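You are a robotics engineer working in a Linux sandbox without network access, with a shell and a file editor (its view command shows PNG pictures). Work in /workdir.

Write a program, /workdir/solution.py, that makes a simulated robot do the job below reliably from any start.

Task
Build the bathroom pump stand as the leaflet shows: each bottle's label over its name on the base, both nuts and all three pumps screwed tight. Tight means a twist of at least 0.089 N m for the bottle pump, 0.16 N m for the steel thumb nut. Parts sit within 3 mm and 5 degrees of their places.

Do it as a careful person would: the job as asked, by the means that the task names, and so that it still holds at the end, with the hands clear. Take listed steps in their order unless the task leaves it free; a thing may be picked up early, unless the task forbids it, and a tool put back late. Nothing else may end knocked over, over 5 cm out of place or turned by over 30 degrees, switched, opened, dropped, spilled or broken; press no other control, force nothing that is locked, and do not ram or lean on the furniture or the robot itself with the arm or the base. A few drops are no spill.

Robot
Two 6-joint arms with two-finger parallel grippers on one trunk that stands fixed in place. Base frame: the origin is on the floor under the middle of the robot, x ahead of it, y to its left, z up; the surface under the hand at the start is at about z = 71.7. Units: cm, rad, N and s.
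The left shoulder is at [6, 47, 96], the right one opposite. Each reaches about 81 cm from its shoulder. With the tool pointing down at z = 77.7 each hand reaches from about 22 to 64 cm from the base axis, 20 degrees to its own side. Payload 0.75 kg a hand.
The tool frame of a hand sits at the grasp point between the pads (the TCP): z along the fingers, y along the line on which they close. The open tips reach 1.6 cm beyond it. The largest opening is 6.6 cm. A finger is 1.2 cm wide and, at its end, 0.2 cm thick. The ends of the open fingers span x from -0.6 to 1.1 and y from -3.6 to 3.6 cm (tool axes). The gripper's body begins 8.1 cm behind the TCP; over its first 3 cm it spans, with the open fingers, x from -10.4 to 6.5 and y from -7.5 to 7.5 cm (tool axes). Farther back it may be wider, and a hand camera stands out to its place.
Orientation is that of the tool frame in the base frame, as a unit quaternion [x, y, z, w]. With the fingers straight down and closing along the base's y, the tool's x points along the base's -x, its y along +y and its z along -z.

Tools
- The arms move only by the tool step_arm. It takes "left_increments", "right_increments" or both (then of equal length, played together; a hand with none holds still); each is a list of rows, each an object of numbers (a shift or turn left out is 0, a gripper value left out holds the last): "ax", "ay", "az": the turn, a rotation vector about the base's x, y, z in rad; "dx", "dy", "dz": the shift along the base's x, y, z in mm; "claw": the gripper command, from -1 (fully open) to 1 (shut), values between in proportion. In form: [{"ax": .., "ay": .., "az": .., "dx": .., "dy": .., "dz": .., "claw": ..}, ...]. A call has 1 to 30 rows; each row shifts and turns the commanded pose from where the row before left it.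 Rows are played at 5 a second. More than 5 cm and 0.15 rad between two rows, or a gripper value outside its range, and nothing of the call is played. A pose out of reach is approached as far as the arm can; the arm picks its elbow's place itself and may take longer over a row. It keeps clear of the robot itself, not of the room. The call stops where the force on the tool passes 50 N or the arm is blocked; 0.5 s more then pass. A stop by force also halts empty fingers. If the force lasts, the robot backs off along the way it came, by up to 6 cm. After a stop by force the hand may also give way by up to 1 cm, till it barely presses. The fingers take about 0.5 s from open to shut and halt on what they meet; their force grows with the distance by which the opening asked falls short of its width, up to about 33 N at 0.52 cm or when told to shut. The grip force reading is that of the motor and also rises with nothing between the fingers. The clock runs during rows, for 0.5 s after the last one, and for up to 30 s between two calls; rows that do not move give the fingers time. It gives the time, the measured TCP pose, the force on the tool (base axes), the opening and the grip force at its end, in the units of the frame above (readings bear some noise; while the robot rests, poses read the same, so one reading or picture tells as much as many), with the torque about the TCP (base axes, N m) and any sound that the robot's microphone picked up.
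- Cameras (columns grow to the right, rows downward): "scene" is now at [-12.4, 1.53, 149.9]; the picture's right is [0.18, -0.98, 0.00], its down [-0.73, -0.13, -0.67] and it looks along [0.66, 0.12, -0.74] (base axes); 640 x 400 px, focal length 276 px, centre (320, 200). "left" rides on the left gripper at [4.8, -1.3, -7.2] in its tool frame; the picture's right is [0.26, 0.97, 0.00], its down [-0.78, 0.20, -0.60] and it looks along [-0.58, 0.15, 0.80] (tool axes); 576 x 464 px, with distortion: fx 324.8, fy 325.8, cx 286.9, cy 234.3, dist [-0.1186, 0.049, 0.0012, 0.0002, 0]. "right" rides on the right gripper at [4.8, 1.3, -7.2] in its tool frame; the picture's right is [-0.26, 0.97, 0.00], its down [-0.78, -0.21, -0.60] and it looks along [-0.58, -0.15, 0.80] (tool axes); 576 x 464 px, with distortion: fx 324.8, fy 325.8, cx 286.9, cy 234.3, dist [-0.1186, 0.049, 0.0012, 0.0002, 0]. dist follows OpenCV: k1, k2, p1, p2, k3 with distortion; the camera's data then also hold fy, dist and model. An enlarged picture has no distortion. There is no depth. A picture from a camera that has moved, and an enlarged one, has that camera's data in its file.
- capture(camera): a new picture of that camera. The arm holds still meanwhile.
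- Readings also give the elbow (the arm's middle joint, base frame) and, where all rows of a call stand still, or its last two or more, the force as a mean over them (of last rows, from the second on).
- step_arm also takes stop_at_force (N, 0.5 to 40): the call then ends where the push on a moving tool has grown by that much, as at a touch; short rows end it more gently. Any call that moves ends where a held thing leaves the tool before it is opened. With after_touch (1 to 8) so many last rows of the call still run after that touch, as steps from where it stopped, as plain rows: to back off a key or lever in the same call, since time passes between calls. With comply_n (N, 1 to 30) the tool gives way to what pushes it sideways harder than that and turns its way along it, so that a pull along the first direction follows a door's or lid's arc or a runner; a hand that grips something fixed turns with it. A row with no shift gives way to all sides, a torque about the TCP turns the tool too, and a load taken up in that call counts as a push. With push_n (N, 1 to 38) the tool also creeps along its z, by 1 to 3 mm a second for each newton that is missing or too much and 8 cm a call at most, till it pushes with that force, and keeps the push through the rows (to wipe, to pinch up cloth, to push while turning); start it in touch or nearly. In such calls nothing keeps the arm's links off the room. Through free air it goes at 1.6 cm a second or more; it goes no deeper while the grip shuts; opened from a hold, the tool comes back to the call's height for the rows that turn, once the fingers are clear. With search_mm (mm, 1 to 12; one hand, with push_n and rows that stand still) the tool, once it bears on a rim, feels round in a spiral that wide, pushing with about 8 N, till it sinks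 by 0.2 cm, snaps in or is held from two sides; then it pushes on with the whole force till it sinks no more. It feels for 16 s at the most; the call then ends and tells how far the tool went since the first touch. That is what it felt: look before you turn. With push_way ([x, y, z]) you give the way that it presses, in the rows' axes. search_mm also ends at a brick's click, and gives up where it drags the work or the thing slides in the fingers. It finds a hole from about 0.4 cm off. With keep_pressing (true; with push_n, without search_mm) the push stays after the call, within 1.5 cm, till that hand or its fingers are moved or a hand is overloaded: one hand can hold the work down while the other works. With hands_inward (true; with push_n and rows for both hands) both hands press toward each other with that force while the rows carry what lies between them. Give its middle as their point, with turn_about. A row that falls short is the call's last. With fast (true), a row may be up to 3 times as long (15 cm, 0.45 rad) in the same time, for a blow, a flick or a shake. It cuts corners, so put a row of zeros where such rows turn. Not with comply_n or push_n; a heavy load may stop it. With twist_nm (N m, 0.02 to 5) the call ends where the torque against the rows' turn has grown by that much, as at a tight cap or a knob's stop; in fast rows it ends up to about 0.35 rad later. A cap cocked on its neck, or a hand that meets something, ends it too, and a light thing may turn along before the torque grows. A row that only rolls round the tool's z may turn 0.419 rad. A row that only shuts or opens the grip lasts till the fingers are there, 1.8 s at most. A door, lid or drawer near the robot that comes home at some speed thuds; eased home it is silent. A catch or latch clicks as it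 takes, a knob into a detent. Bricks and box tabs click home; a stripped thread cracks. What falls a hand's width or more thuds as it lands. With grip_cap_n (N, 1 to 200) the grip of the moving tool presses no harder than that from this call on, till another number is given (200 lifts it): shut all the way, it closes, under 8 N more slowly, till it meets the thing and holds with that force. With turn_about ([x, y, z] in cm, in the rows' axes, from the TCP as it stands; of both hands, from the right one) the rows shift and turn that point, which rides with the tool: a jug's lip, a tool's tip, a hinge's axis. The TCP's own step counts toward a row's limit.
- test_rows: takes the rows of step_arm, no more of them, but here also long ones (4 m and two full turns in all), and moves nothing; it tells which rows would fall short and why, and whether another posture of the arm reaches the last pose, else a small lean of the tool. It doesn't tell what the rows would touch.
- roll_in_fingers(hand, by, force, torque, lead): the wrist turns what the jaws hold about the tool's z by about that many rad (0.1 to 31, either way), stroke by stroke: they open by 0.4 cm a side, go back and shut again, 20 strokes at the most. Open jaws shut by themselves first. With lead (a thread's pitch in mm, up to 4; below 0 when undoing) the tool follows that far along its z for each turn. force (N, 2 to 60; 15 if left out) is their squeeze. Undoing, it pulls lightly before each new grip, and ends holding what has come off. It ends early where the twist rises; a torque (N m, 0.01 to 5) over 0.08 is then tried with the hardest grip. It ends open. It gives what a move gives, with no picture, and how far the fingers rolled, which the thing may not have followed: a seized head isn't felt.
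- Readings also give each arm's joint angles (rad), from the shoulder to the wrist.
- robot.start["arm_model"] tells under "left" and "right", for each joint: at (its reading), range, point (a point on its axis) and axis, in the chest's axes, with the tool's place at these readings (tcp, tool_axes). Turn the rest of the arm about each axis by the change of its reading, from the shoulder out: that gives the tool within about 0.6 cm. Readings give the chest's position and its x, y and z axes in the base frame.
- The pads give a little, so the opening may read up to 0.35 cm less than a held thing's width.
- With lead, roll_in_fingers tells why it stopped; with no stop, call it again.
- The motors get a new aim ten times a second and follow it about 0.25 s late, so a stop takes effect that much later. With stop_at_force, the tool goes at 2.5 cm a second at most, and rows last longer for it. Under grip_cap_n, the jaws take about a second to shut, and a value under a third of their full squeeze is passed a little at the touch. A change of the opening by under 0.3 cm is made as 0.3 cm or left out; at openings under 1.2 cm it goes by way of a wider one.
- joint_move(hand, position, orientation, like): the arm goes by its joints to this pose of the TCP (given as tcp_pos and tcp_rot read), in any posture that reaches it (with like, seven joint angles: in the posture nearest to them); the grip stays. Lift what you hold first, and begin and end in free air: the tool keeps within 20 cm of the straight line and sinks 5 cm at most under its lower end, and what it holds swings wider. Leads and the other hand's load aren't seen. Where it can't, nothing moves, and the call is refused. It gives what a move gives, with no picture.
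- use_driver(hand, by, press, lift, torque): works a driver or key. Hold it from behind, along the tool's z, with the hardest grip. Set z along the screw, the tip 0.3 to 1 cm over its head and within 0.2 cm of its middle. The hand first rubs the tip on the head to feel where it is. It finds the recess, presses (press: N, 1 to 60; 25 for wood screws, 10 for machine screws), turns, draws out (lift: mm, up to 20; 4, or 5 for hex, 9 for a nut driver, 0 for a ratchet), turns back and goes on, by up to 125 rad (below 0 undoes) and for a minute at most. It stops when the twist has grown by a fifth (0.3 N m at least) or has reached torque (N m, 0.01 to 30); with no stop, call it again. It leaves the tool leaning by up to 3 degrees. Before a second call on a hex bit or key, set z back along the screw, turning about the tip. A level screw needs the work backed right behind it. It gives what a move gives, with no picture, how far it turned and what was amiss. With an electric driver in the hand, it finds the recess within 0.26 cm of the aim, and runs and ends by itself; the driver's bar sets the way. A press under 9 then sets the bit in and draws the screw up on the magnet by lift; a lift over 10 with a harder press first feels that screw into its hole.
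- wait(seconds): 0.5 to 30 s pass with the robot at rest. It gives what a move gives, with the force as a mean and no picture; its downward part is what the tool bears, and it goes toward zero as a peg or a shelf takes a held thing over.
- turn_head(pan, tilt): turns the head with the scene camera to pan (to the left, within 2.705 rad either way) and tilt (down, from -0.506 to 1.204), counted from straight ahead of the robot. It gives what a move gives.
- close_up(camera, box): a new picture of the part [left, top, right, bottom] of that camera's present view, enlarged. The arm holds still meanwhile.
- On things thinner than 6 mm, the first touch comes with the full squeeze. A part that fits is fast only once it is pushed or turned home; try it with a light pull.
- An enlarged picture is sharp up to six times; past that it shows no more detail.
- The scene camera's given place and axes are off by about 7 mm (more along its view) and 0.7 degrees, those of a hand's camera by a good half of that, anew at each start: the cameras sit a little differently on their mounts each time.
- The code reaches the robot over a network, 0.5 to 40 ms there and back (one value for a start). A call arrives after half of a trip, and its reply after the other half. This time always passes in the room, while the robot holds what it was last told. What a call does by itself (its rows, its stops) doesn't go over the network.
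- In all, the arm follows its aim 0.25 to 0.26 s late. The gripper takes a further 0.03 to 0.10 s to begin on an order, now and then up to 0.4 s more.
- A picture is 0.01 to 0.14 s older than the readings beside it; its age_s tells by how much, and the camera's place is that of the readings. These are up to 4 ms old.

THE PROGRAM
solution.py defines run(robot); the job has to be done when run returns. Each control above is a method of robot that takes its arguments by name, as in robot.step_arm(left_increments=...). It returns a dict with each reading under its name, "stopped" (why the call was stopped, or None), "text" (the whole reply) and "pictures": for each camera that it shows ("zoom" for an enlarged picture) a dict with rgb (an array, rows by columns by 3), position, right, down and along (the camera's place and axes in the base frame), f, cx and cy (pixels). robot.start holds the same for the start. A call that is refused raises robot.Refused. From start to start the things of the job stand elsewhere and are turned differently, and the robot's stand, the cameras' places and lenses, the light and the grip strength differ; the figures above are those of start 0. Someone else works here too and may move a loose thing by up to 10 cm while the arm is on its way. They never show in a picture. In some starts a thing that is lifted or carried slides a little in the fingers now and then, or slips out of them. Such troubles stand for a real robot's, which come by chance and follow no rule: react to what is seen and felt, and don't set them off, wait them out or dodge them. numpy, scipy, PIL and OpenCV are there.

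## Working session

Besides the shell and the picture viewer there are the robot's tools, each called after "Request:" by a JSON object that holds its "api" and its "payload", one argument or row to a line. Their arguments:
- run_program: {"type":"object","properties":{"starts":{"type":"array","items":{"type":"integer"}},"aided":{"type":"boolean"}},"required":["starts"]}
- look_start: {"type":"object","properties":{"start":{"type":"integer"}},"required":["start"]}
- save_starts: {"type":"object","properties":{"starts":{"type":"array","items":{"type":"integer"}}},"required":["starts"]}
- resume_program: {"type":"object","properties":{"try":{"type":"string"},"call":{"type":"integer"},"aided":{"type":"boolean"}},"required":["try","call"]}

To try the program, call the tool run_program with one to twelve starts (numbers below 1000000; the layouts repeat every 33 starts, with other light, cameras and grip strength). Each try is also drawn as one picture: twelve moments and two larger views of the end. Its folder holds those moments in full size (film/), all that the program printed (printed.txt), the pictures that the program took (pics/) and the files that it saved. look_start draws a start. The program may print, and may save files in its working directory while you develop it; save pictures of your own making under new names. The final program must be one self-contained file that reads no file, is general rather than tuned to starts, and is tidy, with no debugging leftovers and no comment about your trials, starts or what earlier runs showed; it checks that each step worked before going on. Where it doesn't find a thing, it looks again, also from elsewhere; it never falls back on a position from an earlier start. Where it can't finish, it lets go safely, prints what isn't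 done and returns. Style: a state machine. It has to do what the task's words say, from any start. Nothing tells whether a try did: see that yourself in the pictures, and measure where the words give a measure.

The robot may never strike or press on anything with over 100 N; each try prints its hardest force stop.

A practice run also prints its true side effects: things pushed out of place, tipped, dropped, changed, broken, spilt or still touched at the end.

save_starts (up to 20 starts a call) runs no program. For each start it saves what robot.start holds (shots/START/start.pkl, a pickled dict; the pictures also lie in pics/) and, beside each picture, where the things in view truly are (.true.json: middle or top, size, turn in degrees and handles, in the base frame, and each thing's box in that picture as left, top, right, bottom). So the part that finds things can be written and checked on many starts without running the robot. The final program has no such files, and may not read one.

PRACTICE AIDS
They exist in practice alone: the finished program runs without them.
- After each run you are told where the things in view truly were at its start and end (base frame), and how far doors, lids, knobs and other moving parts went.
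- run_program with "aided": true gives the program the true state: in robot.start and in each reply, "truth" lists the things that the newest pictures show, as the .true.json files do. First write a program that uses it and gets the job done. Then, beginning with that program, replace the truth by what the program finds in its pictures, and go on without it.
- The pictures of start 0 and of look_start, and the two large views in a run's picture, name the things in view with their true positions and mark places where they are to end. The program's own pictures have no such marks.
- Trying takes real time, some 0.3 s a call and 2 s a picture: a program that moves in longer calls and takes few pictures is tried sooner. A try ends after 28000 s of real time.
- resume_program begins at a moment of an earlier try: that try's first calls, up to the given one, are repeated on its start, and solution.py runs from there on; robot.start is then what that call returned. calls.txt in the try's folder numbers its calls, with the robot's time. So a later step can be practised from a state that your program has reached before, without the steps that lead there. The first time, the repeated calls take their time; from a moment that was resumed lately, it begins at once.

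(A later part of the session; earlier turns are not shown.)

```bash
cd /workdir && wc -l src/* && ls runs | tail -20
```

```text
   265 src/a_geometry.py
   177 src/b_parts.py
   180 src/c_view.py
   117 src/d_search.py
   336 src/e_arm.py
   213 src/f_world.py
   335 src/g_plan.py
   463 src/h_eyes.py
   469 src/i_job.py
  2555 total
024_start0
025_start0
026_start0
027_start0
028_start10
028_start3
029_start10
029_start3
030_start10
030_start3
031_start0
031_start10
031_start12
031_start3
032_start0
032_start10
032_start12
032_start19
032_start3
032_start5
```

```bash
cd /workdir && cat src/i_job.py
```

```text
# ---------------------------------------------------------------------------------------------
# The job, as a state machine
# ---------------------------------------------------------------------------------------------

State = enum.Enum("State", "START CALIBRATE REVIEW CHOOSE EXPLORE EXAMINE GRASP CARRY SEAT SET_DOWN RELEASE "
                           "GRIP TURN RECOVER PUT_BACK INSPECT GIVE_UP FINISH END")

# A narrow place on a part's way into the stand: the z of the part's end that has to enter it, and
# the heights over the slot at which the part is aimed, to which it is led, and below which it is in.
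Gate = collections.namedtuple("Gate", "end above into within")
GATES = {"bottle": [Gate(0, 2.3, 0.5, 1.05), Gate(0, 1.0, -0.3, 0.45)],
         "plate": [Gate(0, 2.75, 1.5, 2.0), Gate(0, 2.0, 0.8, 1.3), Gate(0, 1.0, -0.3, 0.45)],
         "nut": [Gate(0, 1.2, -0.1, 0.5)],
         "pump": [Gate(TUBE_END, 10.9, 9.3, 9.85), Gate(TUBE_END, 9.2, 7.6, 8.2), Gate(-2.2, 3.3, 1.7, 2.3),
                  Gate(0, 1.2, -0.3, 0.35)]}
LEEWAYS = {"bottle": np.array([0.02, 0.02, 0.2, 0.03, 0.03, 0.012]),
           "plate": np.array([0.02, 0.02, 0.2, 0.02, 0.02, 0.004]),
           "nut": np.array([0.02, 0.02, 0.15, 0.03, 0.03, 0.3]),
           "pump": np.array([0.04, 0.04, 0.2, 0.015, 0.015, 0.3]),
           "holder": np.array([0.1, 0.1, 0.15, 0.012, 0.012, 0.03])}

# A thread: the z of its seat, its pitch, the turn that it takes at least, the twist that counts as
# tight and the one that is aimed at; the height, width and force of the grip.
Thread = collections.namedtuple("Thread", "seat pitch run tight aim height width force")
THREADS = {"nut": Thread(NUT_SEAT, 0.1, 34.0, 0.16, 0.26, 2.05, 2 * NUT_RADIUS, 200),
           "pump": Thread(PUMP_SEAT, 0.4, 10.5, 0.089, 0.18, 2.35, 2 * COLLAR_RADIUS, 14)}
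SPOUT_LEAD = 0.05


def anywhere(_):
    return True


class Job:
    """Each state is a method that does one step, checks it, and gives the next state."""

    def __init__(self, robot):
        self.rig = Rig(robot)
        self.world = World(self.rig.arms[0].shoulder[2])
        self.planner = Planner(self.rig.arms, self.world)
        self.driver = Driver(self.rig, self.planner)
        self.eyes = Eyes(self.rig, self.world, self.driver)
        self.thing = self.pick = self.place = self.aside = None
        self.span, self.offset = (0, 0), EYE
        self.tries = collections.Counter()
        self.calibrated = self.given_up = False

    def run(self, state=State.START):
        while state is not State.END:
            self.tries[state] += 1
            try:
                state = getattr(self, state.name.lower())()
            except (Mishap, self.rig.robot.Refused) as trouble:
                print(f"{state.name.lower()}: {trouble}")
                state = State.RECOVER

    def start(self):
        """Takes the arms out of the scene camera's sight."""
        for arm in self.rig.arms:
            self.driver.park(arm)
        self.eyes.turn_head(0.95 if self.tries[State.START] % 2 else 1.05)
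        return State.CALIBRATE if self.tries[State.START] < 5 else State.GIVE_UP

    def calibrate(self):
        world = self.world
        large = [world.leaflet, world.holder, world.base, world.plate] + world.bottles
        for thing in large:
            thing.lose()
        self.eyes.find(self.eyes.survey(), large)
        for _ in range(4):
            if world.base.pose is None:
                self.eyes.explore(world.base)
        self.calibrated = world.base.pose is not None and self.eyes.calibrate()
        return State.REVIEW if self.calibrated else State.START

    def review(self):
        self.eyes.review()
        return State.CHOOSE

    def choose(self):
        """Picks what to do next, keeping to the leaflet's order."""
        world = self.world
        step = next(([t for t in step if not t.done] for step in world.steps if not all(t.done for t in step)), [])
        if self.given_up or not step:
            step = [world.holder] if world.holder_away else []
        if not step:
            return State.FINISH if self.given_up else State.INSPECT
        lost = [t for t in [world.base] + step + [world.holder] + world.parts if t.pose is None]
        if lost and self.tries[State.EXPLORE] < 8 or world.base in lost:
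            return self._seek(lost[0])
        if self.tries[State.CHOOSE] > 250:
            return State.GIVE_UP
        self.thing = next((t for t in step if t.slot is not None), None)
        if self.thing:
            return State.GRIP
        strangers = [t for t in world.loose + [world.holder] if t.solid and not t.examined]
        if strangers and not self.given_up:
            hands = [arm.tool[:3, 3] for arm in self.rig.arms]
            self.thing = min(strangers, key=lambda t: norm(hands - t.pose[:3, 3], axis=1).min())
            return State.EXAMINE
        if step[0] in world.bottles:
            state = self._sort_bottles(step) or self._make_room()
            if state:
                return state
        known = sorted((t for t in step if t.solid), key=lambda t: norm(t.pose[:3, 3] - world.base.pose[:3, 3]))
        for bold, thing in itertools.product((False, True), known):
            state = self._fetch(thing, bold=bold) or (not bold and self._clear_for(known) if thing is known[-1] else None)
            if state:
                return state
        return self._seek(lost[0]) if len(known) < len(step) else State.GIVE_UP

    def _seek(self, thing):
        self.thing = thing
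        return State.EXPLORE if self.tries[State.EXPLORE] < 45 else State.GIVE_UP

    def _sort_bottles(self, bottles):
        """Tells the loose bottles apart by their colours, once all are found."""
        for bottle in bottles:
            if bottle.pose is None:
                return self._seek(bottle)
        for bottle, found in zip(bottles, sorted((dict(vars(b)) for b in bottles), key=lambda b: b["warmth"])):
            vars(bottle).update(found, name=bottle.name)
        return None

    def _make_room(self):
        """Takes away the small parts that the growing stand would put out of reach."""
        world = self.world
        for thing in world.nuts + world.pumps:
            if thing.solid and thing.solid.gap(world.base.solid, 14) < 14 and not self._stays_in_reach(thing, thing.pose):
                state = self._fetch(thing, functools.partial(self._stays_in_reach, thing)) or self._clear_for([thing])
                if state:
                    return state
        return None

    def _stays_in_reach(self, thing, where):
        others = [t for t in self.world.loose + [self.world.holder] if t is not thing]
        with self.world.supposing([(thing, where)], others, finished=thing in self.world.nuts + self.world.pumps):
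            return self.planner.can_take(thing)

    def _fetch(self, thing, aside=None, bold=False):
        """Plans to bring a thing to its slot, or to a place that aside accepts; gives the state to go on with."""
        if thing.moves > 7:
            return None
        if not thing.front_known:
            aside = aside or (lambda where: where[2, 2] > 0.9)
        route = self.planner.route(thing, aside=aside, bold=bold)
        if route:
            self.thing, self.aside, (self.pick, self.place) = thing, aside, route
        return route and State.GRASP

    def _clear_for(self, things, depth=2):
        """Plans to move something that keeps the hands from one of these things."""
        def frees(thing, blocker, others, where):
            with self.world.supposing([(blocker, where)], others):
                free = self.planner.can_take(thing)
            return free and self._stays_in_reach(blocker, where)

        stuck = []
        for thing in things:
            blockers = self.planner.blockers(thing)
            for blocker in blockers:
                others = [t for t in blockers if t is not blocker]
                state = self._fetch(blocker, functools.partial(frees, thing, blocker, others))
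                if state:
                    return state
            stuck += [t for t in blockers if t not in stuck + things]
        return self._clear_for(stuck, depth - 1) if stuck and depth else None

    def explore(self):
        """Seeks a lost thing: by turns with the arms out of the scene camera's sight, and with a hand."""
        if self.tries[State.EXPLORE] % 9 == 0:
            self.eyes.refuted.clear()
            return State.RECOVER
        self.eyes.explore(self.thing)
        return State.CHOOSE

    def examine(self):
        thing, world = self.thing, self.world
        self.eyes.examine(thing)
        if thing.pose is None:
            raise Mishap(f"the {thing.kind.name} isn't where it was thought")
        slot = world.slot_at(thing, thing.pose) if thing in world.parts else None
        if slot is not None:
            world.mount(thing, slot)
        return State.CHOOSE

    def grasp(self):
        thing, (arm, grasp, _, _, opening, empty_way, loaded_way, _) = self.thing, self.pick
        self.driver.get_clear(arm)
        arm.set_opening(opening)
        self.driver.travel(arm, arm.solve(pose(empty_way[-1]) @ thing.pose @ grasp.tool))
        if not self.eyes.adjust(thing, [self.eyes.hand(arm, thing.solid.points)], (0.25, 0.25, 0.06, 0.015, 0.015, 0.03)):
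            thing.doubt()
            raise Mishap(f"the {thing.name} isn't where it was")
        if thing is self.world.holder and self.world.holder_home is None:
            self.world.holder_home = thing.pose
        thing.moves += 1
        for other in [t for t in self.world.loose if t.solid.gap(thing.solid, 1.5) < 1.5]:
            other.examined = False
        self.driver.reach(arm, thing.pose @ grasp.tool, empty_way)
        held = grasp._replace(tool=inv(thing.pose) @ arm.tool)
        arm.set_opening(0, grip_cap_n=200)
        if not -0.45 < arm.opening - grasp.width < 0.25 or arm.opening < 0.08:
            arm.set_opening(opening)
            raise Mishap(f"the fingers didn't close on the {thing.name}")
        arm.load = Load(thing, held, self.world.body(thing))
        self.driver.pass_through(arm, arm.tool, loaded_way)
        return State.CARRY

    def _replan(self, arm):
        """Looks at the load, and plans its place anew if it sits otherwise than planned; tells if it did."""
        self.eyes.see_load(arm)
        if self.place and norm(difference(arm.load.grasp.tool, self.place.grasp.tool) * (1, 1, 1, 5, 5, 5)) < 0.6:
            return False
        route = (self.planner.route(self.thing, arm, self.aside, bold=True)
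                 or self.planner.route(self.thing, arm, anywhere, bold=True))
        if not route:
            raise Mishap(f"there is no place for the {self.thing.name}")
        self.place = route[1]
        return True

    def carry(self):
        arm = self.pick.arm
        self._replan(arm)
        where, way = self.place.where, self.place.loaded_way
        for grasp in (arm.load.grasp, self.place.grasp):
            q = arm.solve(pose(way[-1]) @ where @ grasp.tool)
            if q is not None:
                break
        self.driver.travel(arm, q)
        if self._replan(arm):
            return State.CARRY
        return State.SET_DOWN if self.place.slot is None or self.thing is self.world.holder else State.SEAT

    def set_down(self):
        arm, where, leeway = self.place.arm, self.place.where, LEEWAYS["holder"]
        held = inv(arm.load.grasp.tool)
        self.driver.pass_through(arm, where @ inv(held), self.place.loaded_way[:1])
        arm.steer(held, shift(z=0.5) @ where, leeway, 0.4, 3)
        if arm.press(held, shift(z=-0.1) @ where, leeway)[2, 3] > where[2, 3] + 0.6:
            raise Mishap(f"the {self.thing.name} doesn't reach the table")
        return State.RELEASE

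    def seat(self):
        """Leads the part through one narrow place after another; where it hangs, lifts it and aims anew."""
        arm, gates, misses, aimed = self.place.arm, GATES[self.thing.kind.name], 0, False
        self.offset = EYE
        self.eyes.see_stand(arm, self.place.where)
        self.driver.pass_through(arm, self._slot() @ arm.load.grasp.tool, self.place.loaded_way[:1])
        while self._height() > gates[-1].within:
            gate = next(gate for gate in gates if self._height() > gate.within)
            if not aimed:
                self._aim(gate)
            aimed = self._lower(gate.end, gate.into) < gate.within or (misses % 3 == 2 and self._feel_in() < gate.within)
            if not aimed:
                misses += 1
                self._lower(gate.end, gate.above + 0.2)
                arm.take_stock()
                if misses > 11:
                    raise Mishap(f"the {self.thing.name} doesn't go in")
                self.offset = pose(put(turn_z(2.4 * misses), (0.12 * (misses > 2), 0, 0)))
        if self._height() > 0.2:
            self._lower(0, gates[-1].into - 0.15)
        return State.RELEASE

    def _slot(self):
        return self.world.base.pose @ self.offset @ self.place.slot

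    def _height(self):
        """How high the part in the hand is over its slot."""
        arm = self.place.arm
        return (arm.tool @ inv(arm.load.grasp.tool))[2, 3] - self._slot()[2, 3]

    def _aim(self, gate):
        arm, aim = self.place.arm, shift(z=gate.end + gate.above)
        self.eyes.see_load(arm)
        self.eyes.see_stand(arm, self._slot() @ aim)
        arm.steer(inv(arm.load.grasp.tool) @ shift(z=gate.end), self._slot() @ aim, LEEWAYS[self.thing.kind.name], 0.08, 5)

    def _lower(self, end, height):
        arm, leeway = self.place.arm, LEEWAYS[self.thing.kind.name]
        arm.press(inv(arm.load.grasp.tool) @ shift(z=end), self._slot() @ shift(z=end + height), leeway)
        return self._height()

    def _feel_in(self):
        """Lets the hand feel round for the opening under a light push."""
        arm = self.place.arm
        self.rig.call("step_arm", **{arm.side + "_increments": [{"dx": 0.0}] * 2}, push_n=5, search_mm=3,
                      push_way=[0, 0, -1])
        arm.forget_command()
        return self._height()

    def release(self):
        """Lets go, draws back, and sees whether the thing stays where it was put."""
        thing, world, arm = self.thing, self.world, self.place.arm
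        mounts = self.place.slot is not None and thing is not world.holder
        world.move(thing, world.base.pose @ self.place.slot if mounts else self.place.where)
        if mounts and thing in world.pumps:
            thing.set_pose(pose(thing.pose[:3, 3], levelled(arm.tool @ inv(arm.load.grasp.tool))[:3, :3]))
        for other in [thing] + (world.riders() if thing is world.holder else []):
            other.doubt()
        arm.load, thing.twisted = None, 0.0
        arm.set_opening(self.place.opening)
        self.driver.pass_through(arm, arm.tool, self.place.empty_way)
        if not (mounts and self._still_mounted(arm)):
            return State.EXAMINE
        return State.REVIEW if thing.done else State.GRIP

    def _still_mounted(self, arm):
        """Looks at the part on the stand and notes how it sits; tells whether it is in its place."""
        seen = self.eyes.see_mounted(arm, self.thing)
        slot = None if seen is None else self.world.slot_at(self.thing, seen)
        if slot is None:
            self.thing.doubt()
            return False
        self.world.mount(self.thing, slot)
        self.thing.set_pose(pose(seen[:3, 3], self.thing.pose[:3, :3]))
        return True

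    def grip(self):
        """Brings the open fingers down round a nut or a pump's collar."""
        thing, thread, is_pump = self.thing, THREADS[self.thing.kind.name], self.thing in self.world.pumps
        closings = [-PI / 2, PI / 2] if is_pump else np.arange(24) * PI / 12
        found = self.planner.stroke(thing, thread.height, closings, thread.width, 1.7 if is_pump else 0)
        self.tries[thing] += 1
        if not found or self.tries[thing] > 30:
            return State.GIVE_UP
        self.place, *self.span = found
        arm, grasp, way = self.place.arm, self.place.grasp, self.place.empty_way
        self.driver.get_clear(arm)
        if abs(arm.opening - self.place.opening) > 0.3:
            arm.set_opening(self.place.opening)
        self.driver.travel(arm, arm.solve(pose(way[-1]) @ thing.pose @ grasp.tool))
        if arm.idle_torque is None or self.tries[thing] == 1:
            arm.feel_idling()
        if not self._still_mounted(arm):
            raise Mishap(f"the {thing.name} isn't on its thread")
        if is_pump and abs(heading((inv(self.place.slot) @ thing.slot)[:3, 0])) > 0.2:
            return State.GRIP
        self.place = self.place._replace(where=pose(thing.pose[:3, 3], self.place.where[:3, :3]))
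        self.driver.reach(arm, self.place.where @ grasp.tool, way)
        return State.TURN

    def turn(self):
        """One stroke: grips, turns clockwise as far as the wrist goes or till it is tight, and lets go."""
        thing, thread, arm = self.thing, THREADS[self.thing.kind.name], self.place.arm
        held, leeway, forth = inv(self.place.grasp.tool), LEEWAYS["nut"], self.span[1]
        arm.set_opening(0, grip_cap_n=200 if thing.twisted > 1.6 * thread.run else thread.force)
        if abs(arm.opening - thread.width) > 0.35:
            thing.doubt()
            raise Mishap(f"the fingers didn't close on the {thing.name}")
        start = arm.tool @ held
        if thing in self.world.pumps and not thing.twisted:
            angle = self._aim_spout(held, start)
            start, forth = start @ turn_z(-angle), forth - angle
        arm.press(held, shift(z=-0.25 if thing.twisted < thread.run / 2 else -0.05) @ start, leeway)
        angle, stopped = self._screw(held, forth)
        sunk = min(thing.slot[2, 3] - thread.seat, thread.pitch * angle / (2 * PI))
        self.world.mount(thing, shift(z=-sunk) @ thing.slot @ turn_z(-angle))
        arm.set_opening(self.place.opening)
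        if thing in self.world.nuts and not stopped and thing.twisted < 1.4 * thread.run:
            arm.twist(held, -angle)
            arm.take_stock()
            self.place = self.place._replace(where=shift(z=-sunk) @ self.place.where)
            arm.steer(held @ shift(z=1), self.place.where @ shift(z=1), leeway * (1, 1, 0.8, 1, 1, 0.1), 0.1, 3)
            return State.TURN
        self.driver.pass_through(arm, arm.tool, self.planner.escape(arm) or [5 * UP])
        if not self._still_mounted(arm):
            raise Mishap(f"the {thing.name} has left its thread")
        thing.tight = thing.tight and thing.slot[2, 3] < thread.seat + 0.25
        if thing.twisted > 3 * thread.run and not thing.tight:
            return State.GIVE_UP
        return State.REVIEW if thing.tight else State.GRIP

    def _aim_spout(self, held, start):
        """Lifts a pump off its thread and turns it so that the spout will end at the front; gives the turn."""
        thing, arm, (back, forth) = self.thing, self.place.arm, self.span
        wanted = (heading(thing.slot[:3, 0]) - SPOUT_LEAD + back + 0.04) % (2 * PI) - back - 0.04
        if abs(wanted) < 0.04:
            return 0.0
        angle = np.clip(wanted, -back, forth)
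        arm.press(held, shift(z=1.6) @ start, LEEWAYS["nut"])
        arm.twist(held, angle)
        self.world.mount(thing, thing.slot @ turn_z(-angle))
        return angle

    def _screw(self, held, room):
        """Turns in ever smaller steps as the seat comes near; gives the turn, and whether the part has stopped."""
        thing, thread, arm = self.thing, THREADS[self.thing.kind.name], self.place.arm
        twists, angle = [0.0] * 6, 0.0
        while room - angle > 0.05:
            step = min(room - angle, 0.07 if twists[-1] > 0.08 else np.clip(thread.run - thing.twisted, 0.2, 1.2))
            twists.append(arm.twist(held, step) - arm.idle_torque)
            angle, thing.twisted = angle + step, thing.twisted + step
            reached = min(twists[-2:]) > thread.aim or twists[-1] > thread.aim + 0.06
            if reached or min(twists[-6:]) > 0.1 or arm.opening < thread.width - 0.35:
                thing.tight = reached or np.mean(sorted(twists)[-3:]) > thread.tight + 0.05
                return angle, True
        return angle, False

    def recover(self):
        """After a mishap: tries again with what is held, or puts it down; takes empty hands out of the way."""
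        for arm in self.rig.arms:
            if arm.holds:
                self.tries[self.thing, self.thing.moves] += 1
                tries = self.tries[self.thing, self.thing.moves]
                if tries < 3:
                    self.driver.get_clear(arm)
                    self.world.move(self.thing, arm.tool @ inv(arm.load.grasp.tool))
                    self.eyes.review()
                    self.place, self.aside = None, self.aside or (anywhere if tries > 1 else None)
                    if self.world.base.solid and (tries == 1 or self.thing is not self.world.plate):
                        return State.CARRY
                if tries < 6:
                    return State.PUT_BACK
            if arm.load:
                arm.load = None
                self.thing.lose()
            if arm.opening < FULL_OPENING - 0.3 and self.rig.reply[arm.side + "_grip_force"] > 5:
                arm.set_opening(arm.opening + 1.2)
        if self.tries[State.RECOVER] > 60:
            return State.FINISH
        for arm in self.rig.arms:
            self.driver.park(arm)
        return State.REVIEW if self.calibrated else State.START

    def put_back(self):
        """Takes the hand back to where it gripped, and as far down as its load allows."""
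        arm, way = self.pick.arm, self.pick.loaded_way
        where = self.pick.where @ self.pick.grasp.tool @ inv(arm.load.grasp.tool)
        sag = arm.load.body.at(self.pick.where).low[2] - arm.load.body.at(where).low[2]
        self.place = self.pick._replace(where=shift(z=max(sag, 0)) @ where, slot=None)
        tool = self.place.where @ arm.load.grasp.tool
        self.driver.travel(arm, arm.solve(pose(way[-1]) @ tool))
        self.driver.pass_through(arm, tool, [way[0], 0.1 * UP])
        return State.RELEASE

    def inspect(self):
        """With the hands clear, sees whether every part is still in its place."""
        for arm in self.rig.arms:
            self.driver.park(arm)
        self.eyes.review()
        for thing in self.eyes.misplaced() if self.world.base.solid else []:
            self.tries[State.INSPECT, thing] += 1
            if self.tries[State.INSPECT, thing] < 2:
                thing.doubt()
        finished = all(t.done for t in self.world.parts) and not self.world.holder_away
        return State.FINISH if finished else State.CHOOSE

    def give_up(self):
        if self.given_up or not self.calibrated:
            return State.FINISH
        self.given_up = True
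        return State.CHOOSE

    def finish(self):
        for arm in self.rig.arms:
            with contextlib.suppress(Mishap, self.rig.robot.Refused):
                self.driver.park(arm)
        undone = [f"the {t.name} isn't {'in place' if t.slot is None else 'tight'}" for t in self.world.parts if not t.done]
        undone += ["the holder isn't back in its place"] * self.world.holder_away
        print("Not done: " + "; ".join(undone) if undone else "The pump stand is built.")
        return State.END


def run(robot):
    Job(robot).run()
```

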